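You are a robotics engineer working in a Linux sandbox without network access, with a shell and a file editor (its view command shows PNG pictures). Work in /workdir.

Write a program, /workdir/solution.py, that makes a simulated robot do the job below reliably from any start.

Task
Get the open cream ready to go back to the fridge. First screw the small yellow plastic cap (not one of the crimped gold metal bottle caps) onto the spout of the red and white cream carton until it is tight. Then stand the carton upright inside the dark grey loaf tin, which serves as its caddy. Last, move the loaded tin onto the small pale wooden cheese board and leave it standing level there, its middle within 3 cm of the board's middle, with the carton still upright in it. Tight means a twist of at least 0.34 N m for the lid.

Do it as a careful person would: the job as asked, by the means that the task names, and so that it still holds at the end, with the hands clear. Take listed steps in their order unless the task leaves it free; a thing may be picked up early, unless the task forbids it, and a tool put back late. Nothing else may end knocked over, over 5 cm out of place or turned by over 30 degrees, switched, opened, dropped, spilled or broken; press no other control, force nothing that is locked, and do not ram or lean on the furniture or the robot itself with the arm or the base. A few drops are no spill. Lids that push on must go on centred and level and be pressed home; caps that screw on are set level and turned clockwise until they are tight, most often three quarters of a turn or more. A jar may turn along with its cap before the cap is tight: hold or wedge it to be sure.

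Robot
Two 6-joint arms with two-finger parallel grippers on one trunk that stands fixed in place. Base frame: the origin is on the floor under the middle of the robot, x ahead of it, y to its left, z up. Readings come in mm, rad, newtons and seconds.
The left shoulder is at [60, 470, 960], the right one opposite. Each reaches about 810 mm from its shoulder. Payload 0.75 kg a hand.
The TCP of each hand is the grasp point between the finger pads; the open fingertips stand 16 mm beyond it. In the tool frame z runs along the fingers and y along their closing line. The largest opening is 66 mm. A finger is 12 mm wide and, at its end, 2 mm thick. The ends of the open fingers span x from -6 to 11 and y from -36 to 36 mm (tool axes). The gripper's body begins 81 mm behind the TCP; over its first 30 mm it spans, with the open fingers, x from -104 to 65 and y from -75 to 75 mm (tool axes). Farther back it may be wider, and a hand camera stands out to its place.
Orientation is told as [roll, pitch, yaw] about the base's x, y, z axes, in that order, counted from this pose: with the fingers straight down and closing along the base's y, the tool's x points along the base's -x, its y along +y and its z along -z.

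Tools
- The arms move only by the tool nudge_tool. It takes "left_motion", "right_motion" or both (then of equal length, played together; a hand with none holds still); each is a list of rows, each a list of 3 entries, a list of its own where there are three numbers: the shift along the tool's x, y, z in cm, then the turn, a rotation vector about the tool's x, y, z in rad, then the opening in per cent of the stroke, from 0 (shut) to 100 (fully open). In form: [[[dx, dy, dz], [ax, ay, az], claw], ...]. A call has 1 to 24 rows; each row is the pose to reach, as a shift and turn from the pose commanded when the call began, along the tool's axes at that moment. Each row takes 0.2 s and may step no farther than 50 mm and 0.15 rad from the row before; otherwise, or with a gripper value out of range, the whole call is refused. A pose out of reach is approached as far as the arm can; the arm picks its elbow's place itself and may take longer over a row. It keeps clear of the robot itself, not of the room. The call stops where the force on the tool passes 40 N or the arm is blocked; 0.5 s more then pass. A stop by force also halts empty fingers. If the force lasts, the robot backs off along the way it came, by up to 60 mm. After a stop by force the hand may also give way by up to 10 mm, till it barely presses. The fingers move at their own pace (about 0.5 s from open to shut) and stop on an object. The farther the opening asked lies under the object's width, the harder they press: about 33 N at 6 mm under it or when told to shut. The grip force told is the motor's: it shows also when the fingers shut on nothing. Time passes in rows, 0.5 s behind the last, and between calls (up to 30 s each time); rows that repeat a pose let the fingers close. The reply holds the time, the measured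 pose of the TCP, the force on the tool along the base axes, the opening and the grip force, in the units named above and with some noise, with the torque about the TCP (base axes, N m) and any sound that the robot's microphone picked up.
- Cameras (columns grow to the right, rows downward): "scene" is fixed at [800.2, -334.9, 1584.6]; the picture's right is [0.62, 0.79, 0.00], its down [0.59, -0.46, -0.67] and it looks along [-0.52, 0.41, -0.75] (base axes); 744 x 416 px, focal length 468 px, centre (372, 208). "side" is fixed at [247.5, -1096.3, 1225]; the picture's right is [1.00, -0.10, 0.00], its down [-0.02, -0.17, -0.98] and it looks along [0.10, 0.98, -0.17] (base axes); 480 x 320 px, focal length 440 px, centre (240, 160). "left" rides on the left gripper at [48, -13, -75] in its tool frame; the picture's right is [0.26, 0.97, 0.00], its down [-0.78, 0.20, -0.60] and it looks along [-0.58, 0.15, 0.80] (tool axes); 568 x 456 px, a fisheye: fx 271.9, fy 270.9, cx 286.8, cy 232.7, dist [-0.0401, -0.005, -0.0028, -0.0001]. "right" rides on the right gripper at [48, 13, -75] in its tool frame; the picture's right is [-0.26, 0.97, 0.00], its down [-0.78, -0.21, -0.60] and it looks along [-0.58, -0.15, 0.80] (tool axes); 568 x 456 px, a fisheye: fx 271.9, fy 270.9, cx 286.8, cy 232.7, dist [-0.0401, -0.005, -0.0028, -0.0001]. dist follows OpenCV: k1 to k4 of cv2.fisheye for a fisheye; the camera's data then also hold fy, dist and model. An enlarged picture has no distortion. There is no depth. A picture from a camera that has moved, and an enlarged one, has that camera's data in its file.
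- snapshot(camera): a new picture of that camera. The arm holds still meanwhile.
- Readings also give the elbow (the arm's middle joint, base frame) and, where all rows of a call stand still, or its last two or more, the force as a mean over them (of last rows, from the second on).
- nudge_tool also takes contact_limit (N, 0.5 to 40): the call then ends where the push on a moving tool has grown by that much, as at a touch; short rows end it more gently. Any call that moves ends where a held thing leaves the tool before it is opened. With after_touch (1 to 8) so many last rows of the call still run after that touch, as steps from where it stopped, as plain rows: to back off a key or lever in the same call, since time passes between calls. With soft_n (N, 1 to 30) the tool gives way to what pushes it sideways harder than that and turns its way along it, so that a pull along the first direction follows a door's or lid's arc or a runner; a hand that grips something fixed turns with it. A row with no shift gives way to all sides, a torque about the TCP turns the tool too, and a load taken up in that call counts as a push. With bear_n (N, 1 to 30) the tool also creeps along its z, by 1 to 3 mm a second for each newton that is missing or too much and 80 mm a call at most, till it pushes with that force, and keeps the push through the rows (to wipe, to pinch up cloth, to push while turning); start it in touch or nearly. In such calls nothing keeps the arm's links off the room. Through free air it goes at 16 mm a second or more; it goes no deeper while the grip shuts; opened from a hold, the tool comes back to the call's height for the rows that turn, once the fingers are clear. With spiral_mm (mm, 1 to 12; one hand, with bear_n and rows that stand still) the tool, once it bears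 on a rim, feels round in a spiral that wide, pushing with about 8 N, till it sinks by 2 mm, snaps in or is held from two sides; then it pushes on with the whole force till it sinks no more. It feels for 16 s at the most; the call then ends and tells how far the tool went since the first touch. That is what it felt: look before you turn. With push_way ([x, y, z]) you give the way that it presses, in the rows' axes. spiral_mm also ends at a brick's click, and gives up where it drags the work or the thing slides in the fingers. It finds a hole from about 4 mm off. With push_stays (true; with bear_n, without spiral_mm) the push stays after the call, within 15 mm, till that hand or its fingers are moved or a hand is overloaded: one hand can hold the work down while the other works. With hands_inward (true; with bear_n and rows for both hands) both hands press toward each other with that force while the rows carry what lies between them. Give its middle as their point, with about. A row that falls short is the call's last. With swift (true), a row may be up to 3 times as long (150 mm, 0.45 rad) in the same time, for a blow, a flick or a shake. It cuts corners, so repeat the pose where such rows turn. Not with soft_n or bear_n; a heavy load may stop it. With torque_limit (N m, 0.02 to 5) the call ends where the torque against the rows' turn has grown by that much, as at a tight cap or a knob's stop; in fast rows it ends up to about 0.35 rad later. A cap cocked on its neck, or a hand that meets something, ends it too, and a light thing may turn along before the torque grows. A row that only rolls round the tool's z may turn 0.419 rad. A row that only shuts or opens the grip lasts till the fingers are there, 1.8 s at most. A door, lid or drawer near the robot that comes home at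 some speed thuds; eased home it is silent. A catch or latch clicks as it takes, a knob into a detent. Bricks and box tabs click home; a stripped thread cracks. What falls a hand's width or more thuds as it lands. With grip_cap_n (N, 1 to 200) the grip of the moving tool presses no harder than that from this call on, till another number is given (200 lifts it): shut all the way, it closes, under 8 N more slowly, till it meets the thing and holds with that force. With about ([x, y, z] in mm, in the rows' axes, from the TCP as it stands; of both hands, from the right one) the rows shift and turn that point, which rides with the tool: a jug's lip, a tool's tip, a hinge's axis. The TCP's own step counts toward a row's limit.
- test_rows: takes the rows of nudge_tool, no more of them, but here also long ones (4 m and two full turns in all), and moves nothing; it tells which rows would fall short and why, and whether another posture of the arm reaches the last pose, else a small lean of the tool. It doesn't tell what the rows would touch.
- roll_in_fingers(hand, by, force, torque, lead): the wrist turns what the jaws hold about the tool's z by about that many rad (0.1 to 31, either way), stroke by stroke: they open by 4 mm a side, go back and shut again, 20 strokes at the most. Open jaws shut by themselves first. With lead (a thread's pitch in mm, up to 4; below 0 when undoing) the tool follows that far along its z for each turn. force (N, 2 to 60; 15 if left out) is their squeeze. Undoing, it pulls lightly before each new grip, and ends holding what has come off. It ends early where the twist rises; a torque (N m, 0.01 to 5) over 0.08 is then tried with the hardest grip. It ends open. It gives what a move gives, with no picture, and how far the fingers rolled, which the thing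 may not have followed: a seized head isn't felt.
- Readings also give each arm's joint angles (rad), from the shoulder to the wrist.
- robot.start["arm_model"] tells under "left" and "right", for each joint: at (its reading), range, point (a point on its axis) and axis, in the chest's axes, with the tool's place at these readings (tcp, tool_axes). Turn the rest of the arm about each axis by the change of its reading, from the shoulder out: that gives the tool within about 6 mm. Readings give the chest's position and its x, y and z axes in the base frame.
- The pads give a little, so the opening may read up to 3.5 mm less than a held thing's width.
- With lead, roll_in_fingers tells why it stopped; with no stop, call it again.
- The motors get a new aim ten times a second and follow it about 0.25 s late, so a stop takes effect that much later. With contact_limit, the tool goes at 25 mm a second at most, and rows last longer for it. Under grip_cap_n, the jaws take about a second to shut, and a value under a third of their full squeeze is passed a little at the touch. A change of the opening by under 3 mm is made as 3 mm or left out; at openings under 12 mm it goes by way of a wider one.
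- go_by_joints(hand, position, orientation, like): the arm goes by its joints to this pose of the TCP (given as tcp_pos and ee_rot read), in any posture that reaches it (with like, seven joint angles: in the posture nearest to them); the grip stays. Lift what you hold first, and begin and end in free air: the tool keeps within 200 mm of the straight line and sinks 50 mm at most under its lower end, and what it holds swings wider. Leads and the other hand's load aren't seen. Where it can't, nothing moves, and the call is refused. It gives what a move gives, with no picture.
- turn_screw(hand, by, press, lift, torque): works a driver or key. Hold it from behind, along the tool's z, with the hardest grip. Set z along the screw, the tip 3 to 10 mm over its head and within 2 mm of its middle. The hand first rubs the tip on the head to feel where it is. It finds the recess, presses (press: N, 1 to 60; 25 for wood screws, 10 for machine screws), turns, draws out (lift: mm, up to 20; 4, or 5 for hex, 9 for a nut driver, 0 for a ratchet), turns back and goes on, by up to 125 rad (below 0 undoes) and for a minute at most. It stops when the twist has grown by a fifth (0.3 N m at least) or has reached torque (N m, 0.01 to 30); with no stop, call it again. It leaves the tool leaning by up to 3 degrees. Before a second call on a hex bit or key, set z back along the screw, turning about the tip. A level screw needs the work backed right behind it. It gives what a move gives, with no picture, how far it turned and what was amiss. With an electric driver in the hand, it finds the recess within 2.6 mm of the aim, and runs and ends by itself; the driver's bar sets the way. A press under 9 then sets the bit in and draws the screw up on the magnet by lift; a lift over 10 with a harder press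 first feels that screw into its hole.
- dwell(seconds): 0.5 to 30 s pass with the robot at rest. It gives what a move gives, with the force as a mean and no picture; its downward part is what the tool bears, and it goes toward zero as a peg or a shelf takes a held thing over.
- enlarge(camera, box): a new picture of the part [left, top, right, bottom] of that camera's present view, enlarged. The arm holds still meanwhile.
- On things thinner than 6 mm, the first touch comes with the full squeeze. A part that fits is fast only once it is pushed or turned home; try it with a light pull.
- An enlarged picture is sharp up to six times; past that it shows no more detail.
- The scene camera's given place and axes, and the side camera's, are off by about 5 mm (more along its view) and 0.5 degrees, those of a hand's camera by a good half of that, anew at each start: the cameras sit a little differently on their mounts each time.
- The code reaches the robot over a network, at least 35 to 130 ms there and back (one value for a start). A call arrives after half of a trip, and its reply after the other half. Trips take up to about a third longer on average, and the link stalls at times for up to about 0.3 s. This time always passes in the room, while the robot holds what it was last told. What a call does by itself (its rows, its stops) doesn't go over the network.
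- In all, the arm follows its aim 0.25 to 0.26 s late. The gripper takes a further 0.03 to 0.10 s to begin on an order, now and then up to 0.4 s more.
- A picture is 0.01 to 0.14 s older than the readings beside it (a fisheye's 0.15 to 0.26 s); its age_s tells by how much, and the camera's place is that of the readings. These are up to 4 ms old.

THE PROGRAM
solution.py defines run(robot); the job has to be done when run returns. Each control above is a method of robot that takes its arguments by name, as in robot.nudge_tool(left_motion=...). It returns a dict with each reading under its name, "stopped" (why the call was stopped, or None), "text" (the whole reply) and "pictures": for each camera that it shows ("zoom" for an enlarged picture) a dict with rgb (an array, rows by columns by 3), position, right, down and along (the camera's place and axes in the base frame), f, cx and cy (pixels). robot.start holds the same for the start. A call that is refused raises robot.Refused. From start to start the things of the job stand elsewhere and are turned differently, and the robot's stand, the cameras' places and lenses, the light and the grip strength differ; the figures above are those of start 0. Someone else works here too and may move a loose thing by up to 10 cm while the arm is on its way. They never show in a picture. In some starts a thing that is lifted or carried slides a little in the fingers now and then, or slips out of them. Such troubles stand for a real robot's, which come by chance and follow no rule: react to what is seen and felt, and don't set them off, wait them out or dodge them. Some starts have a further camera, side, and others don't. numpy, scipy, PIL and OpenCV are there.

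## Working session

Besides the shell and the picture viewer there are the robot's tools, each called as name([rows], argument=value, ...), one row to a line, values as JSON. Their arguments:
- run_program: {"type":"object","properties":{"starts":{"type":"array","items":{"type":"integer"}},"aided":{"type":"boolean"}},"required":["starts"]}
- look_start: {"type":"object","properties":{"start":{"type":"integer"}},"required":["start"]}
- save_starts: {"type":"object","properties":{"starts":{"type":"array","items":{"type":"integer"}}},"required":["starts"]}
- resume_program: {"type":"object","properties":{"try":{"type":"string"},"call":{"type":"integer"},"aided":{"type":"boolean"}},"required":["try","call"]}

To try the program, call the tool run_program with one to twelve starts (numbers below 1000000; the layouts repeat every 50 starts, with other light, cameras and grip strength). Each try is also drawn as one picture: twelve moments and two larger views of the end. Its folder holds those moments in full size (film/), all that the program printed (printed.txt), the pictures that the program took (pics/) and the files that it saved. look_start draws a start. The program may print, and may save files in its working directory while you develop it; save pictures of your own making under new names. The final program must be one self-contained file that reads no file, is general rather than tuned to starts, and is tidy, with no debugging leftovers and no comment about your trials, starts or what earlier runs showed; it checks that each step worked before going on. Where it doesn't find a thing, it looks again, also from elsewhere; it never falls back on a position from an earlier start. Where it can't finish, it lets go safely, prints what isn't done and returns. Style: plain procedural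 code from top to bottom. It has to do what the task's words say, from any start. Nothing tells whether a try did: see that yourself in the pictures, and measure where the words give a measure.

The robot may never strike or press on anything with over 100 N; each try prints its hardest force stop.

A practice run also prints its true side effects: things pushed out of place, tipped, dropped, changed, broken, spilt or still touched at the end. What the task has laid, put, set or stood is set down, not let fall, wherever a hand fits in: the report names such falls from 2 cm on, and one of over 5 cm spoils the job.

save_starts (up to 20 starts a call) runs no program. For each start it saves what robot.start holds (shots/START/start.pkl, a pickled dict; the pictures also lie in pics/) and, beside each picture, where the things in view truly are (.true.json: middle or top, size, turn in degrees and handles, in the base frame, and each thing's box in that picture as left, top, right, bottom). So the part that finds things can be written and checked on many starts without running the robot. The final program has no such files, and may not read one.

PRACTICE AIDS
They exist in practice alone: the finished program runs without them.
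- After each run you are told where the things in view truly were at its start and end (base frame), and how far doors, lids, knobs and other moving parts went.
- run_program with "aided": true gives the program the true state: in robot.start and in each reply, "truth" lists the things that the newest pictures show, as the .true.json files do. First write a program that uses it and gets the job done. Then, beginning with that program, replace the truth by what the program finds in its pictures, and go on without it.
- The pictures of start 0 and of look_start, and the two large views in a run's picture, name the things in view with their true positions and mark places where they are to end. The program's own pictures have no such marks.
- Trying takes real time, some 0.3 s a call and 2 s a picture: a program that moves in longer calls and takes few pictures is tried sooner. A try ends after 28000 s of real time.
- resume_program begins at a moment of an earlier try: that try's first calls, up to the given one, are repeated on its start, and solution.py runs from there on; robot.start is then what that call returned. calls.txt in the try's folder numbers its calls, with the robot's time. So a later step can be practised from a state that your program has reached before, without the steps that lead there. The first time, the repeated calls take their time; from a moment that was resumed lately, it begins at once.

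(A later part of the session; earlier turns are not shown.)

```bash
cd /workdir; cat dev/p3_see.py dev/p4_find.py
```

```text
# ---------------------------------------------------------------- cameras

def make_view(picture):
    """A picture with its lens and its camera's pose; hidden pixels are NaN in 'image'."""
    u, _, v = np.linalg.svd(np.column_stack([picture["right"], picture["down"], picture["along"]]))
    return {"rgb": picture["rgb"], "image": cv2.GaussianBlur(picture["rgb"].astype(np.float32), (0, 0), 0.7),
            "pose": (np.array(picture["position"], float), u @ v),
            "focal": np.array([picture["f"], picture.get("fy", picture["f"])]),
            "centre": np.array([picture["cx"], picture["cy"]]) - 0.5 * (picture.get("model") != "fisheye"),
            "dist": picture["dist"] if picture.get("model") == "fisheye" else None}


def to_pixels(view, points):
    """Pixels of points given in the camera's own axes."""
    if view["dist"] is None:
        scale = 1 / np.maximum(points[..., 2], 1e-3)
    else:
        radius = np.hypot(points[..., 0], points[..., 1]) + 1e-9
        angle = np.arctan2(radius, points[..., 2])
        a2, k = np.minimum(angle ** 2, 2.2), view["dist"]
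        scale = angle * (1 + a2 * (k[0] + a2 * (k[1] + a2 * (k[2] + a2 * k[3])))) / radius
    return view["centre"] + view["focal"] * points[..., :2] * scale[..., None]


def eye_pose(view, change=0.0):
    """The camera's real pose, as far as the errors of its arm or its stand are known."""
    offsets = view["owner"]["offsets"] + change
    if "hand" in view:
        return compose(true_pose(view["hand"], view["joints"], offsets), view["owner"]["mount"])
    return view["pose"][0] + offsets[:3], rot_about(offsets[3:]) @ view["pose"][1]


def project(view, points):
    p, R = eye_pose(view)
    return to_pixels(view, (np.asarray(points, float) - p) @ R)


def hide(view, points, rim=2):
    """Blank out what lies behind a convex body."""
    mask = np.zeros(view["rgb"].shape[:2], np.uint8)
    pixels = np.round(np.clip(project(view, points), -3000, 3000)).astype(np.int32)
    cv2.fillConvexPoly(mask, cv2.convexHull(pixels), 1)
    view["image"][cv2.dilate(mask, np.ones((2 * rim + 1, 2 * rim + 1), np.uint8)) > 0] = np.nan


def hide_load(view, hand):
    for name, held in arms[hand]["held"].items():
        hide(view, placed(compose(hand_pose(hand), held), thing_points(name)), 3)


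def hand_view(hand, picture=None):
    """A picture of the hand's camera with the fingers blanked out."""
    view = make_view(picture or state["robot"].snapshot(camera=hand)["pictures"][hand])
    view.update(owner=arms[hand], hand=hand, joints=read_joints(hand))
    rows, columns = np.indices(view["rgb"].shape[:2])
    view["image"][(np.hypot(columns - view["centre"][0], rows - view["centre"][1]) > 272) | (rows > 408)] = np.nan
    tip = np.array([[-2, -0.5, 16], [8.5, -0.5, 16], [8.5, 2.7, 16], [12.5, 10.5, -4], [16.5, 19, -23], [-11, 2, -12],
                    [-20, 4.5, -38], [-28, 6.5, -60], [22, 3.5, -28], [19, 24, -32]])
    root = np.array([[17, 17, -24], [22, 3.5, -28], [30, 4, -38], [29, 30, -42], [30, 4, -55], [-20, 4.5, -38],
                     [-28, 6.5, -60], [0, 40, -60], [28, 60, -62]])
    for side in (1, -1):
        for part in (tip, root):
            hide(view, placed(hand_pose(hand), (part + [0, opening(hand) / 2, 0]) * [1, side, 1]))
    return view


def room_view(camera, picture=None):
    """A picture of a fixed camera with the arms blanked out."""
    view = make_view(picture or state["robot"].snapshot(camera=camera)["pictures"][camera])
    view["owner"] = cameras[camera]
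    ball = block((-32, 32), (-32, 32), (-32, 32))
    for hand in arms:
        p, R = tool = hand_pose(hand)
        joints = [SHOULDER[hand], reading(hand, "elbow"), p - 200 * R[:, 2]]
        for a, b in zip(joints, joints[1:]):
            hide(view, np.vstack([a + ball, b + ball]))
        for part in HAND_PARTS + np.split(finger_points(opening(hand)), 2):
            hide(view, placed(tool, part))
        hide_load(view, hand)
    return view


def enlarged_view(names):
    """An enlarged picture of the scene camera around these things, or of all the table in reach if one is lost."""
    whole = dict(make_view(state["robot"].start["pictures"]["scene"]), owner=cameras["scene"])
    places = [[[x, y, TABLE] for x in (270, 740) for y in (-460, 460)] if name in state["lost"] else
              things[name]["pose"][0] + (SIZE[name][0] + 110) * np.array(list(product((-1, 1), (-1, 1), (0, 0.5)))) for name in names]
    pixels, size = project(whole, np.vstack(places)), np.array(whole["rgb"].shape[1::-1])
    box = [int(value) for value in (*np.clip(pixels.min(0), 0, size - 60), *np.clip(pixels.max(0), 60, size))]
    return room_view("scene", state["robot"].enlarge(camera="scene", box=box)["pictures"]["zoom"])


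# ---------------------------------------------------------------- fitting outlines to pictures

def edge_peaks(image, pixels, normals, kinds, reach):
    """The four best edges of the right kind along each normal: offsets, strengths, and which points show.

    Points do not show where they are hidden, or where the light burns the picture out."""
    step = max(0.5, reach / 20)
    offsets = np.arange(-reach - 2 * step, reach + 2.5 * step, step)
    grid = pixels[:, None] + offsets[None, :, None] * normals[:, None]
    along = normals[:, None, ::-1] * [-1, 1]
    colour = 12 + sum(cv2.remap(image, (grid + side * along).astype(np.float32), None, cv2.INTER_LINEAR,
                                borderValue=(np.nan,) * 3) for side in (-1.2, 0, 1.2)) / 3
    r, g, b = np.moveaxis(np.log(colour), 2, 0)
    cues = np.array([np.log(colour.sum(2)), r - g, r - b, 2 * g - r - b])
    light, red, warm, yellow = (cues[..., 2:] - cues[..., :-2]) / min(1.0, step)
    response = np.choose(kinds.astype(int)[:, None], [np.sqrt(light ** 2 + 2 * red ** 2 + 2 * warm ** 2), -red, red,
                                                      light, -light, -yellow, 2 * warm + 0.3 * np.abs(light)])
    response = np.maximum(response, 0)
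    before, here, after = response[:, :-2], response[:, 1:-1], response[:, 2:]
    peaks = np.where((here > before) & (here >= after), here, 0)
    best = np.argsort(-peaks, axis=1)[:, :4]
    a, strength, c = (np.nan_to_num(np.take_along_axis(m, best, 1)) for m in (before, peaks, after))
    where = offsets[2:-2][best] + step * np.clip(0.5 * (a - c) / (a - 2 * strength + c - 1e-9), -0.5, 0.5)
    weight = strength ** 2 / (strength ** 2 + 0.07 ** 2) * np.sqrt(strength / (strength[:, :1] + 1e-9))
    burnt = (colour[..., 0].min(1) > 258) & (weight[:, 0] < 0.5)
    return where, weight, np.isfinite(here[:, here.shape[1] // 2]) & ~burnt


def agreement(edge, match, seen):
    """How well an outline met edges, lengthwise or crosswise, whichever is worse; less if little of it is in view."""
    weights = seen * (1 - edge[:, 3:5].T ** 2)
    overall = match[seen].sum() / max(seen.sum(), 1)
    return float(np.min((weights @ match + 3 * overall) / (weights.sum(1) + 3)) * min(1.0, seen.mean() / 0.4))


def fit_outlines(view, outlines, place, size, tries=150):
    """Find the parameters (unit normal beforehand) at which the outlines lie on the picture's edges.

    place(x) gives each outline's pose in the camera's axes. Returns x, its covariance and each outline's score."""
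    x, unit, reach = np.zeros(size), np.eye(size), None
    for _ in range(4):
        poses = place(x)
        edges = [outline(-R.T @ p) for outline, (p, R) in zip(outlines, poses)]

        def pixels_at(poses, column=None):
            return to_pixels(view, np.vstack([(e[:, :3] + (0.1 * e[:, column:column + 3] if column else 0)) @ R.T + p
                                              for e, (p, R) in zip(edges, poses)]))

        pixels = pixels_at(poses)
        normals = (pixels_at(poses, 3) - pixels)[:, ::-1] * [1, -1]
        normals /= np.linalg.norm(normals, axis=1)[:, None] + 1e-12
        normals *= np.where(np.sum(normals * (pixels_at(poses, 6) - pixels), axis=1) < 0, -1, 1)[:, None]
        J = np.column_stack([100 * np.sum(normals * (pixels_at(place(x + 0.01 * e)) - pixels), axis=1) for e in unit])
        fine = max(0.6, 0.45 * view["focal"][0] / min(np.linalg.norm(p) for p, _ in poses))
        reach = max(5 * fine, reach / 2.7) if reach else float(np.clip(2.5 * np.percentile(np.linalg.norm(J, axis=1), 70), 6, 48))
        where, weight, seen = edge_peaks(view["image"], pixels, normals, np.concatenate([e[:, 9] for e in edges]), reach)
        steps = np.random.default_rng(0).normal(size=(tries, size))
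        steps[0], tries = 0, 1
        for blur in np.geomspace(reach / 3, max(fine, reach / 12), 8):
            miss = where - (steps @ J.T)[..., None]
            match = weight * np.exp(-0.5 * (miss / blur) ** 2)
            total = match.sum(2)
            stiffness = total / (total + 0.3) / (2 * blur) ** 2
            information = (J.T * stiffness[:, None]) @ J + unit
            pull = (stiffness * (match * miss).sum(2) / (total + 1e-9)) @ J - x - steps
            steps = steps + np.linalg.solve(information, pull[..., None])[..., 0]
        best = np.argmax(match.max(2).sum(1) - np.sum((x + steps) ** 2, axis=1))
        x = x + steps[best]
    cuts = np.cumsum([len(e) for e in edges])[:-1]
    scores = [agreement(*part) for part in zip(edges, np.split(match[best].max(1), cuts), np.split(seen, cuts))]
    return x, np.linalg.inv(information[best]), scores


def calibrate_mount(hand, picture):
    """Find where the camera really sits on the hand from the open fingers in its picture."""
    view = make_view(picture)
    view["image"] += 60
    p, R = relative(read_pose(hand), view["pose"])

    def mount(x):
        return p + R @ (x[:3] * [2.0, 2.0, 4.5]), rot_about(0.004 * x[3:]) @ R

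    x, _, [score] = fit_outlines(view, [finger_outline], lambda x: [relative(mount(x), ORIGIN)], 6)
    if score > arms[hand]["mount_score"]:
        arms[hand].update(mount=mount(x), mount_score=score)


def measure_load(view):
    """Find how the cap or the carton really sits in the hand that took this picture; False if it does not show."""
    arm = view["owner"]
    name = arm["load"]
    outline, sags, spread = {"cap": (cap_outline, [0], np.array([2.0, 0.5, 2.5, 0.0, 0.0, 0.0])),
                             "carton": (carton_outline, [0, 12, 24], np.array([4.0, 1.5, 4.0, 0.02, 0.05, 0.02]))}[name]
    for sag in sags:
        guess = shifted(arm["held"][name], -sag * hand_pose(view["hand"])[1][2])

        def slid(x):
            return compose((spread[:3] * x[:3], rot_about(spread[3:] * x[3:])), guess)

        x, _, [score] = fit_outlines(view, [outline], lambda x: [relative(arm["mount"], slid(x))], 6)
        state['dbg'] = (score, sag)
        if score > IN_HAND[name] + 0.1 * bool(sag):
            arm["held"] = {name: slid(x)}
            return True
    return False


# ---------------------------------------------------------------- one joint estimate of the errors and the things' poses

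def unhidden(edge, pose, eye, others):
    """Mark the points of an outline that lie behind other things, so that they are left out."""
    points, eye = placed(pose, edge[:, :3]), placed(pose, eye)
    blocked = np.zeros(len(edge), bool)
    for name, other in others.items():
        a, b, top = SIZE[name]
        rise = np.maximum(other[0][2] + top - points[:, 2], 0) / np.maximum(eye[2] - points[:, 2], 1)
        ray = (points + np.linspace(0, 1, 7)[:, None, None] * rise[:, None] * (eye - points) - other[0]) @ other[1]
        taper = TIN_SLOPE * np.maximum(top - 8 - ray[..., 2], 0) * (name == "tin")
        within = (np.abs(ray[..., 0]) < a - taper) & (np.abs(ray[..., 1]) < b - taper)
        blocked |= (within != within[0]).any(0) | within[0] & (ray[0, :, 2] < 2)
    edge = edge.copy()
    edge[blocked, :3] += 1e5 * UP
    return edge


def moved_by(pose, change):
    return pose[0] + [change[0], change[1], 0.0], rot_z(change[2]) @ pose[1]


def standing():
    """The poses of the things that are known and in no hand."""
    return {name: thing["pose"] for name, thing in things.items()
            if thing["pose"] is not None and name not in (*arms["left"]["held"], *arms["right"]["held"])}


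def pose_of(name):
    for hand, arm in arms.items():
        if name in arm["held"]:
            return compose(hand_pose(hand), arm["held"][name])
    return things[name]["pose"]


def board_covered():
    board, tin = pose_of("board"), pose_of("tin")
    return bool(board and tin and np.all(np.abs(relative(board, tin)[0][:2]) < [170, 105]))


def inside(p, name):
    return bool(np.all(np.abs((p - things[name]["pose"][0]) @ things[name]["pose"][1])[:2] < SIZE[name][:2]))


def level_at(name, p):
    """The height of what a thing at this place stands on."""
    if name not in ("tin", "board") and "tin" in standing() and inside(p, "tin"):
        return things["tin"]["pose"][0][2] + TIN_FLOOR
    return TABLE + BOARD_HEIGHT * (name != "board" and "board" in standing() and inside(p, "board"))


def tie(covariance, name, owner, link, spread, turn):
    """From now on a thing's errors are those that it takes from an arm or camera by this link, and some of its own."""
    slots = things[name]["slots"]
    covariance[slots] = link @ covariance[owner["slots"]]
    covariance[:, slots] = covariance[:, owner["slots"]] @ link.T
    covariance[slots, slots] += np.array([spread, spread, turn]) ** 2


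def link_of(pose_for, size):
    """How a pose's place and turn on the table follow the errors of an arm or camera."""
    p, R = pose_for(np.zeros(size))
    poses = [pose_for(1e-4 * e) for e in np.eye(size)]
    return np.array([[q[0] - p[0], q[1] - p[1], yaw_of((q, S @ R.T))] for q, S in poses]).T / 1e-4


def sight_link(view, name, pose):
    top = shifted(pose, SIZE[name][2] * UP)
    seen = relative(eye_pose(view), top)

    def pose_for(change):
        eye = eye_pose(view, change)
        p, R = compose(eye, seen)
        return eye[0] + (p - eye[0]) * (top[0][2] - eye[0][2]) / (p[2] - eye[0][2]), R

    return link_of(pose_for, len(view["owner"]["slots"]))


def measure(view, names, guesses=None):
    """Fit things near their known poses, or near fresh guesses, together with the errors of the camera's pose."""
    owner, guesses = view["owner"], guesses or {}
    covariance = state["covariance"].copy()
    covariance[owner["slots"], owner["slots"]] += owner["drift"] ** 2
    for name in names:
        covariance[things[name]["slots"], things[name]["slots"]] += np.array([0.8, 0.8, 0.008]) ** 2
        if name in guesses:
            tie(covariance, name, owner, sight_link(view, name, guesses[name]), 7.0, 0.07)
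    slots = np.concatenate([owner["slots"]] + [things[name]["slots"] for name in names])
    root, count = np.linalg.cholesky(covariance[np.ix_(slots, slots)]), len(owner["slots"])
    poses = [guesses.get(name, things[name]["pose"]) for name in names]

    def place(x):
        change = root @ x
        eye = eye_pose(view, change[:count])
        return [relative(eye, moved_by(pose, own)) for pose, own in zip(poses, change[count:].reshape(-1, 3))]

    def outline(name, pose):
        others = {other: at for other, at in standing().items() if other != name and other in ("carton", "tin")}
        return lambda eye: unhidden(things[name]["outline"](eye), pose, eye, others)

    x, spread, scores = fit_outlines(view, [outline(*item) for item in zip(names, poses)], place, len(slots))
    gain = covariance[:, slots] @ np.linalg.inv(root).T
    return {"guesses": guesses, "change": gain @ x, "covariance": covariance - gain @ (np.eye(len(x)) - spread) @ gain.T,
            "score": dict(zip(names, scores))}


def accept(result):
    state["covariance"] = result["covariance"]
    for owner in [*arms.values(), *cameras.values()]:
        owner["offsets"] = owner["offsets"] + result["change"][owner["slots"]]
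    for name, thing in things.items():
        pose = result["guesses"].get(name, thing["pose"])
        thing["pose"] = pose and moved_by(pose, result["change"][thing["slots"]])


def arm_covariance(hand):
    """Beforehand the joints' zero points may be off by degrees, but the TCP by little while the fingers point down."""
    covariance = np.diag(np.append(np.radians([1.3, 1.3, 1.3, 3.0, 2.4, 3.0]), [6.0, 6.0, 5.0]) ** 2)
    q = inverse(hand, at_height(0.3 * SHOULDER[hand], 980) + [340, 0, 0], DOWN)
    J = np.hstack([jacobian(hand, q), np.eye(3)])
    return covariance - covariance @ J.T @ np.linalg.solve(J @ covariance @ J.T + 6.0 ** 2 * np.eye(3), J @ covariance)


def set_up(robot):
    state.update(robot=robot, reply=robot.start, cap="off", lost=set(SIZE))
    blocks = []

    def slots(covariance):
        blocks.append(covariance)
        return sum(len(block) for block in blocks[:-1]) + np.arange(len(covariance))

    for hand in SHOULDER:
        picture = robot.start["pictures"][hand]
        arms[hand] = {"claw": 100.0, "load": None, "held": {}, "weight": 0.0, "offsets": np.zeros(9), "slots": slots(arm_covariance(hand)),
                      "drift": np.array([0.001, 0.001, 0.001, 0.003, 0.003, 0.003, 1.2, 1.2, 1.2]),
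                      "mount": relative(read_pose(hand), make_view(picture)["pose"]), "mount_score": 0.5}
        reset_aim(hand, resting_aim(hand, read_joints(hand), 0.0))
        calibrate_mount(hand, picture)
    for camera in ("scene", "side"):
        if camera in robot.start["pictures"]:
            along = make_view(robot.start["pictures"][camera])["pose"][1][:, 2]
            cameras[camera] = {"offsets": np.zeros(6), "drift": np.array([1.0, 1.0, 1.0, 0.0, 0.0, 0.0]), "slots": slots(
                block_diag(5.0 ** 2 * np.eye(3) + 9.0 ** 2 * np.outer(along, along), 0.009 ** 2 * np.eye(3)))}
    for name, outline in (("cap", cap_outline), ("carton", open_carton_outline), ("tin", tin_outline), ("board", board_outline),
                          ("fallen carton", fallen_carton_outline)):
        things[name] = {"outline": outline, "pose": None, "slots": slots(np.eye(3))}
    state["covariance"] = block_diag(*blocks)


# ---------------------------------------------------------------- searching a picture for a thing

FOUND = {"cap": 0.55, "carton": 0.35, "tin": 0.5, "board": 0.48, "fallen carton": 0.4}
IN_HAND = {"cap": 0.3, "carton": 0.28}
STILL_THERE = {"cap": 0.38, "carton": 0.3, "tin": 0.45, "board": 0.42, "fallen carton": 0.35}
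CELL = 2.5
GRID = np.stack(np.meshgrid(np.arange(200, 800, CELL), np.arange(-520, 520, CELL), indexing="ij"), -1)


def colour_cues(image):
    r, g, b = np.moveaxis(np.log(image + 12), -1, 0)
    return {"red": r - g, "grey": b - r, "yellow": 2 * g - r - b, "light": np.log(image.sum(-1) + 36)}


def slopes(cue, soft):
    """The cue's gradient, with all strong edges counting alike."""
    smooth = cv2.GaussianBlur(cue, (7, 7), 1.0)
    gradient = np.nan_to_num(np.array(np.gradient(smooth)))
    return gradient / np.sqrt(np.sum(gradient ** 2, axis=0) + soft ** 2)


def stamp(points, values):
    """A small image with these values at these points around its middle."""
    half = int(np.abs(points[:, :2]).max() / CELL) + 4
    kernel = np.zeros((2 * half + 1, 2 * half + 1), np.float32)
    np.add.at(kernel, tuple(np.round(points[:, :2] / CELL + half).astype(int).T), values / len(points))
    return cv2.GaussianBlur(kernel, (0, 0), 0.7)


def rim_match(cue, soft, rim, turns, both_ways):
    """How well a rim at which the cue falls off fits at each place, and at which turn.

    With both_ways the worse of its ends and its sides counts, so that the grain of wood does not pass for it."""
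    gradient, ends, scores = slopes(cue, soft).astype(np.float32), np.abs(rim[:, 6]) > 0.7, []
    for turn in turns:
        points, out = rim[:, :3] @ rot_z(turn).T, rim[:, 6:9] @ rot_z(turn).T
        scores.append(np.min([-sum(cv2.filter2D(gradient[k], -1, stamp(points[part], out[part, k]), borderType=cv2.BORDER_CONSTANT)
                                   for k in (0, 1)) for part in ((ends, ~ends) if both_ways else (ends | ~ends,))], axis=0))
    return np.max(scores, axis=0), turns[np.argmax(scores, axis=0)]


def worth_searching(view, name, top):
    """The places on the table that this picture shows steeply enough and to which the thing may have got.

    Unless it is lost, it has at most been pushed aside; of the board under the tin only a clear move counts."""
    eye = eye_pose(view)[0]
    places = (np.linalg.norm(GRID - eye[:2], axis=2) < 2.6 * (eye[2] - top)) & (np.abs(GRID[..., 1]) < 440)
    places &= (GRID[..., 0] > (360 if name == "board" else 290)) & (GRID[..., 0] < 720)
    if name not in state["lost"]:
        distance = np.linalg.norm(GRID - things[name]["pose"][0][:2], axis=2)
        places &= (distance < 140) & (distance >= 25 * (name == "board" and board_covered()))
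    return places


def candidates(view, name, level, count):
    """Poses at which the rim of the thing's top and its colour match the picture, seen from above."""
    carton_rim = np.vstack([box_edge(27.6, 27.6, 0, ANY, 14, 14, 2), circle_edge(16.5, 0, ANY, 40) * [1, 1, 1, 1, 1, 1, -1, -1, 1, 1]])
    top, rim, turns, cues = {
        "cap": (8.0, circle_edge(CAP_RADIUS, 0, ANY), [0.0], [("yellow", 0.05, False)]),
        "carton": (CARTON_TOP, carton_rim, np.arange(0, 90, 7.5), [("red", 0.05, False)]),
        "tin": (TIN_HEIGHT - 1, box_edge(*TIN_HALF, 0, ANY, 80, 40, 10), np.arange(0, 180, 4.5), [("grey", 0.02, False)]),
        "board": (BOARD_HEIGHT - 2, box_edge(*(BOARD_HALF - 2.5), 0, ANY, 70, 45, 4), np.arange(0, 180, 4.5),
                  [("yellow", 0.012, False), ("light", 0.02, True)]),
        "fallen carton": (2 * CARTON_HALF, box_edge(CARTON_TOP / 2, CARTON_HALF, 0, ANY, 44, 20, 2), np.arange(0, 180, 6.0),
                          [("not wood", 0.015, False), ("grey", 0.02, False)])}[name]
    pixels = project(view, np.dstack([GRID, np.full(GRID.shape[:2], level + top)])).astype(np.float32)
    colours = colour_cues(cv2.remap(view["image"], pixels, None, cv2.INTER_LINEAR, borderValue=(np.nan,) * 3))
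    colours["not wood"] = np.minimum(np.abs(colours["red"] - np.median(colours["red"][np.isfinite(colours["red"])])), 0.25)
    found = []
    for colour, soft, both_ways in cues:
        best, turn = rim_match(colours[colour], soft, rim, np.radians(turns), both_ways)
        best[~worth_searching(view, name, level + top)] = -1
        for _ in range(count):
            cell = np.unravel_index(np.argmax(best), best.shape)
            found += [(float(best[cell]), (at_height(GRID[cell], level), rot_z(turn[cell] + half)))
                      for half in ((0, np.pi) if name == "fallen carton" else (0,))]
            best[np.linalg.norm(GRID - GRID[cell], axis=2) < 15] = -1
    return found


def colours_at(view, pose, points):
    """The colour cues at those of a thing's points that are in view."""
    pixels = project(view, placed(pose, points)).astype(np.float32)
    colours = cv2.remap(view["image"], pixels[None], None, cv2.INTER_LINEAR, borderValue=(np.nan,) * 3)[0]
    colours = colours[np.isfinite(colours[:, 0])]
    return colour_cues(colours if len(colours) > 4 else np.full((1, 3), np.nan))


def has_its_colour(view, name, pose):
    a, b, top = SIZE[name]
    if name == "fallen carton":
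        face = colours_at(view, pose, np.array([[x, y, top] for x in np.linspace(-56, 56, 15) for y in np.linspace(-22, 22, 7)]))
        cap = colours_at(view, pose, np.array([[x, y, CARTON_HALF + 4] for x in range(66, 79, 3) for y in range(-10, 11, 5)]))
        white, red = np.percentile(face["red"], [30, 95])
        return white < 0.2 and red > white + 0.3 and np.percentile(cap["yellow"], 70) > 0.2
    size = 0.8 if name == "carton" else 0.55
    ring = box_edge(size * a, size * b, top, ANY, 12, 12, 0)[:, :3]
    cues = {cue: np.median(values) for cue, values in colours_at(view, pose, ring).items()}
    if name == "cap":
        return cues["red"] > -0.07 and cues["yellow"] > 0.1
    if name == "carton":
        return cues["red"] > 0.2
    if name == "tin":
        return cues["grey"] > -0.5 and cues["yellow"] < 0.1
    return cues["yellow"] > 0.06 or cues["light"] > 6.55


def search(view, name):
    """Look all over a picture for a thing; tell whether it was found."""
    best, found, least = 0.0, None, FOUND[name] + 0.12 * (name == "board" and board_covered())
    for level in [TABLE] + [TABLE + BOARD_HEIGHT] * (name != "board" and things[name]["pose"] is not None):
        for match, (p, R) in candidates(view, name, level, 4):
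            pose = (at_height(p, level_at(name, p)), R)
            if match > 0.25 and abs(pose[0][2] - level) < 6 and has_its_colour(view, name, pose):
                result = measure(view, [name], {name: pose})
                say('    candidate', name, pose[0][:2], match, result["score"][name], 'of', least)
                if result["score"][name] > least and match + 2 * result["score"][name] > best:
                    best, found = match + 2 * result["score"][name], result
    if found:
        accept(found)
    return found is not None


def see(view, wanted, also=()):
    """Measure things in a picture where they are expected, and search it for the wanted ones that are not there."""
    names = [name for name in (*wanted, *also) if name in standing() and not (name == "board" and board_covered())]
    while names:
        result = measure(view, names)
        for name in [name for name in wanted if name in names]:
            freer = measure(view, names, {**result["guesses"], name: things[name]["pose"]})
            if freer["score"][name] > max(result["score"][name] + 0.05, FOUND[name]):
                result = freer
        good = [name for name in names if result["score"][name] > STILL_THERE[name]]
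        if good == names:
            accept(result)
            break
        names = good
    seen = [name for name in wanted if name in names or search(view, name)]
    if "carton" in set(wanted) & state["lost"] - set(seen) and state["cap"] != "off" and search(view, "fallen carton"):
        things["carton"]["pose"] = None
        seen += ["carton", "fallen carton"]
    state["lost"] -= set(seen)
    return seen
```

```bash
cd /workdir; cat dev/p6_handle.py
```

```text
# ---------------------------------------------------------------- finding things


def look(camera, *wanted):
    """Take a picture with a hand's camera, a fixed one or the "zoom"; return the wanted things that it does not show."""
    view = hand_view(camera) if camera in arms else room_view(camera) if camera in cameras else enlarged_view(wanted)
    if camera in arms:
        if arms[camera]["load"] in IN_HAND:
            measure_load(view)
        for hand in arms:
            hide_load(view, hand)
    seen = see(view, wanted, [name for name in things if name not in wanted])
    return [name for name in wanted if name not in seen]


def park(hand):
    goal = (np.array([175.0, 290 * MIRROR[hand], 1070.0]), pointing(-0.75 * MIRROR[hand], 0.1))
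    if np.linalg.norm(hand_pose(hand)[0] - goal[0]) > 30:
        travel(hand, goal, width=STROKE, pace=45)


def look_over(hand, place, *wanted):
    """Look at the table from above, from one of several places."""
    x, y, heading, lean = ((380, 130, -1.2, 0.0), (330, 130, -0.6, 0.1), (420, 280, -0.3, 0.2), (430, 40, -1.0, 0.5))[place]
    travel(hand, (np.array([x, y * MIRROR[hand], 1080.0]), pointing(heading * MIRROR[hand], lean)), width=STROKE, pace=45)
    return look(hand, *wanted)


def find(*names, first=None):
    """Look for things with one camera after another as they stand, then with each free hand from several places."""
    free = [hand for hand in ("left", "right") if arms[hand]["load"] is None]
    for camera in dict.fromkeys([first or "scene", "scene", "zoom", *free]):
        names = names and look(camera, *names)
    for hand in free if "cap" in names or "carton" in names else free[::-1]:
        if names:
            if OTHER[hand] in free:
                park(OTHER[hand])
            for place in range(4):
                names = names and look_over(hand, place, *names)
            park(hand)
            names = names and look("zoom", *names)
    if names:
        state["lost"] |= set(names)
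        raise Trouble(f"the {names[0]} was not found")


def watch_board():
    """See whether the board is still where it was; under the tin it shows only if it has been moved."""
    if board_covered():
        look("zoom", "board")
    else:
        find("board")


def not_yet_seen():
    return [name for name in ("tin", "board", "carton", "cap") if things[name]["pose"] is None]


def survey():
    """Find all four things, and learn from them how far each hand is from where it is read."""
    for camera in cameras:
        see(room_view(camera), not_yet_seen() if camera == "scene" else [], list(standing()))
    for hand in ("right", "left"):
        park(OTHER[hand])
        for place in range(4):
            look_over(hand, place, *not_yet_seen())
            if np.trace(state["covariance"][np.ix_(arms[hand]["slots"][3:6], arms[hand]["slots"][3:6])]) < np.radians(2.4) ** 2:
                break
    find(*not_yet_seen())


# ---------------------------------------------------------------- taking, carrying and setting down

WIDTH = {"cap": CAP_WIDTH, "carton": STROKE, "fallen carton": STROKE, "tin": TIN_WIDTH}
STAGES = {"cap": (50, 16), "carton": (80, 45), "fallen carton": (85, 55), "tin": (80, 48)}
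WEIGHT = {"cap": 0.0, "carton": 2.5, "fallen carton": 2.5, "tin": 3.5}
SQUEEZE = {"cap": 200, "carton": 15, "fallen carton": 15, "tin": 200}
HELD_OPENING = {"cap": (21.0, 30.0), "carton": (48.0, 61.0), "fallen carton": (48.0, 61.0), "tin": (1.0, 14.0)}
SYMMETRY = {"cap": 1e-9, "carton": np.pi / 2, "fallen carton": 2 * np.pi, "tin": np.pi}


def chosen(option, what):
    merit, choice = option
    if merit < 0.1:
        raise Trouble(f"there is no room to {what}")
    return choice


def stayed(name, before):
    """Tell whether a thing is still about where it was, and keep counting its turn from the same side."""
    p, turn = things[name]["pose"][0], wrap(yaw_of(things[name]["pose"]) - yaw_of(before), SYMMETRY[name])
    things[name]["pose"] = (p, rot_z(turn) @ before[1])
    return flat(p - before[0]) < 14 and abs(turn) < 0.15


def check_hold(hand):
    name = arms[hand]["load"]
    if name and not HELD_OPENING[name][0] < opening(hand) < HELD_OPENING[name][1]:
        state["lost"] |= set(arms[hand]["held"])
        arms[hand].update(load=None, held={}, weight=0.0)
        raise Trouble(f"the {name} is not in the {hand} hand")


def close_on(hand, name, tool):
    """Grip a thing, which centres it between the fingers; a carton in the tin rides along."""
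    miss = relative(hand_pose(hand), tool)[0] * [1, 0, 1]
    names = [name] + ["carton"] * (name == "tin" and inside(things["carton"]["pose"][0], "tin"))
    arms[hand].update(load=name, held={other: shifted(relative(tool, things[other]["pose"]), miss) for other in names})
    say('close on', name, 'miss', relative(hand_pose(hand), tool)[0])
    grip(hand, 0, grip_cap_n=SQUEEZE[name])
    show(hand, 'gripped'); tell(name)
    check_hold(hand)


def take(hand, name, tool):
    """Come up to a grasp in stages, measuring the thing anew at each, and grip it. False if it has been moved."""
    planned = things[name]["pose"]
    grasp = relative(planned, tool)
    far, near = STAGES[name]
    travel(hand, backed_off(tool, far), width=WIDTH[name])
    for onward in ([near], [0.85 * near, 0]):
        hidden = all([look(camera, name) for camera in ["scene"] * (name == "tin") + [hand]])
        if hidden:
            go(hand, backed_off(tool, far + 30), pace=15)
            find(name, first=hand)
        if not stayed(name, planned):
            return False
        tool = compose(things[name]["pose"], grasp)
        if hidden:
            travel(hand, backed_off(tool, far), width=WIDTH[name])
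        go(hand, *(backed_off(tool, distance) for distance in onward), pace=15 if onward[-1] else 8)
    if name == "cap":
        sink(hand, min(hand_pose(hand)[0][2] - tool[0][2], 3.0) + 3.5)
    close_on(hand, name, tool)
    return True


def let_go(hand):
    """Open the fingers, note where the load stands and draw back."""
    arm, q, gripped = arms[hand], read_joints(hand), arms[hand]["load"]
    grip(hand, WIDTH[gripped])
    show(hand, 'let go'); tell(*arm['held'])
    for name in list(arm["held"]):
        held = arm["held"].pop(name)
        p, R = compose(true_pose(hand, q), held)
        things[name]["pose"] = (at_height(p, level_at(name, p)), rot_z(yaw_of((p, R))))
        link = link_of(lambda change: compose(true_pose(hand, q, arm["offsets"] + change), held), 9)
        tie(state["covariance"], name, arm, link, 4.0, 0.05)
    arm["load"] = None
    go(hand, backed_off(hand_pose(hand), STAGES[gripped][0]), pace=15)


def lift(hand, height=16.0):
    """Raise the load straight up, and see how it sits in the fingers."""
    go(hand, shifted(hand_pose(hand), height * UP), pace=8, weight=sum(WEIGHT[name] for name in arms[hand]["held"]))
    show(hand, 'lifted'); tell(*arms[hand]['held'])
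    if arms[hand]["load"] in IN_HAND:
        measure_load(hand_view(hand))


def tool_at(hand, goal):
    """The hand's pose that puts its load at a goal."""
    return tool_for(goal, arms[hand]["held"][arms[hand]["load"]])


def carry(hand, goal, clearance=16.0):
    travel(hand, shifted(tool_at(hand, goal), clearance * UP), pace=20 if arms[hand]["load"] == "cap" else 13)
    show(hand, f'over {tool_at(hand, goal)[0] + clearance * UP}'); tell()


def set_down(hand, goal):
    """Lower the load from above a goal till it stands, and let go."""
    tool = tool_at(hand, goal)
    go(hand, (at_height(tool[0], hand_pose(hand)[0][2] - 2), tool[1]), shifted(tool, 12 * UP), pace=12, ease=False)
    show(hand, 'low'); tell(*arms[hand]['held'])
    go(hand, shifted(tool, -3 * UP), pace=3, weight=0.0, free=False)
    show(hand, f'down {tool[0]} goal {goal[0]}'); tell(*arms[hand]['held'])
    let_go(hand)


def put(hand, goal, height=16.0):
    lift(hand, height)
    carry(hand, goal)
    set_down(hand, goal)


def move_carton(target):
    tool, goal = chosen(best_carton_move(things["carton"]["pose"], target, obstacles("left")), "move the carton")
    if take("left", "carton", tool):
        put("left", goal)


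def raise_carton():
    """Stand the fallen carton up again, or first lay it where there is room for that."""
    pose, poses = things["fallen carton"]["pose"], standing()
    option = best_raising(pose, poses)
    at_once = option[0] > 0.35
    hand, tool, goal = chosen(option if at_once else best_relaying(pose, poses), "stand the carton up again")
    say('raise', at_once, hand, goal[0], np.degrees(yaw_of(goal)))
    park(OTHER[hand])
    if not take(hand, "fallen carton", tool):
        return
    if at_once:
        arms[hand].update(load="carton", held={"carton": compose(arms[hand]["held"]["fallen carton"], LYING)})
        things["carton"]["pose"], things["fallen carton"]["pose"] = goal, None
        state["lost"].add("fallen carton")
    put(hand, goal, 60.0 if at_once else 35.0)
    find("carton" if at_once else "fallen carton", first=hand)


def shift_tin(target):
    hand, tool, goal = chosen(best_tin_move(things["tin"]["pose"], target, standing()), "take the tin")
    park(OTHER[hand])
    if take(hand, "tin", tool):
        put(hand, goal)
        park(hand)
        find("tin")


def make_room():
    """Move one thing, so that one hand can hold the carton while the other picks up the cap and screws it on."""
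    poses = standing()
    merit, spot = best_work_spot(without(poses, "carton"))
    say('spot', merit, spot and spot[0])
    if merit > 0.62:
        return move_carton(spot)
    spots = work_spots(without(poses, "carton", "cap"))
    if "cap" in poses and spots and spots[0][0] > 0.75:
        merit, choice = best_cap_move(poses, spots[0][1])
        if merit > 0.3:
            if take("left", "cap", choice[0]):
                put("left", choice[1])
            return
    if poses["tin"][0][1] > -115 or not spots:
        shift_tin((np.array([poses["tin"][0][0], min(poses["tin"][0][1] - 40, -130), TABLE]), rot_z(np.pi / 2)))
    else:
        move_carton(max((spot for _, spot in spots), key=lambda spot: min(flat(spot[0] - pose[0]) for pose in poses.values())))


def hold_carton():
    """Take the carton from the side with the right hand, after making room for that if need be."""
    carton, poses = things["carton"]["pose"], without(standing(), "carton")
    heading = hold_heading(carton)
    merit = min(hold_merit(carton, heading, poses), cap_merit(carton, heading, poses))
    say('as it is', merit)
    if merit < 0.45:
        park("right")
        make_room()
    else:
        park("left")
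        if take("right", "carton", hold_grasp(carton, heading)) and not measure_load(hand_view("right")):
            raise Trouble("the carton does not sit in the hand as it should")
```

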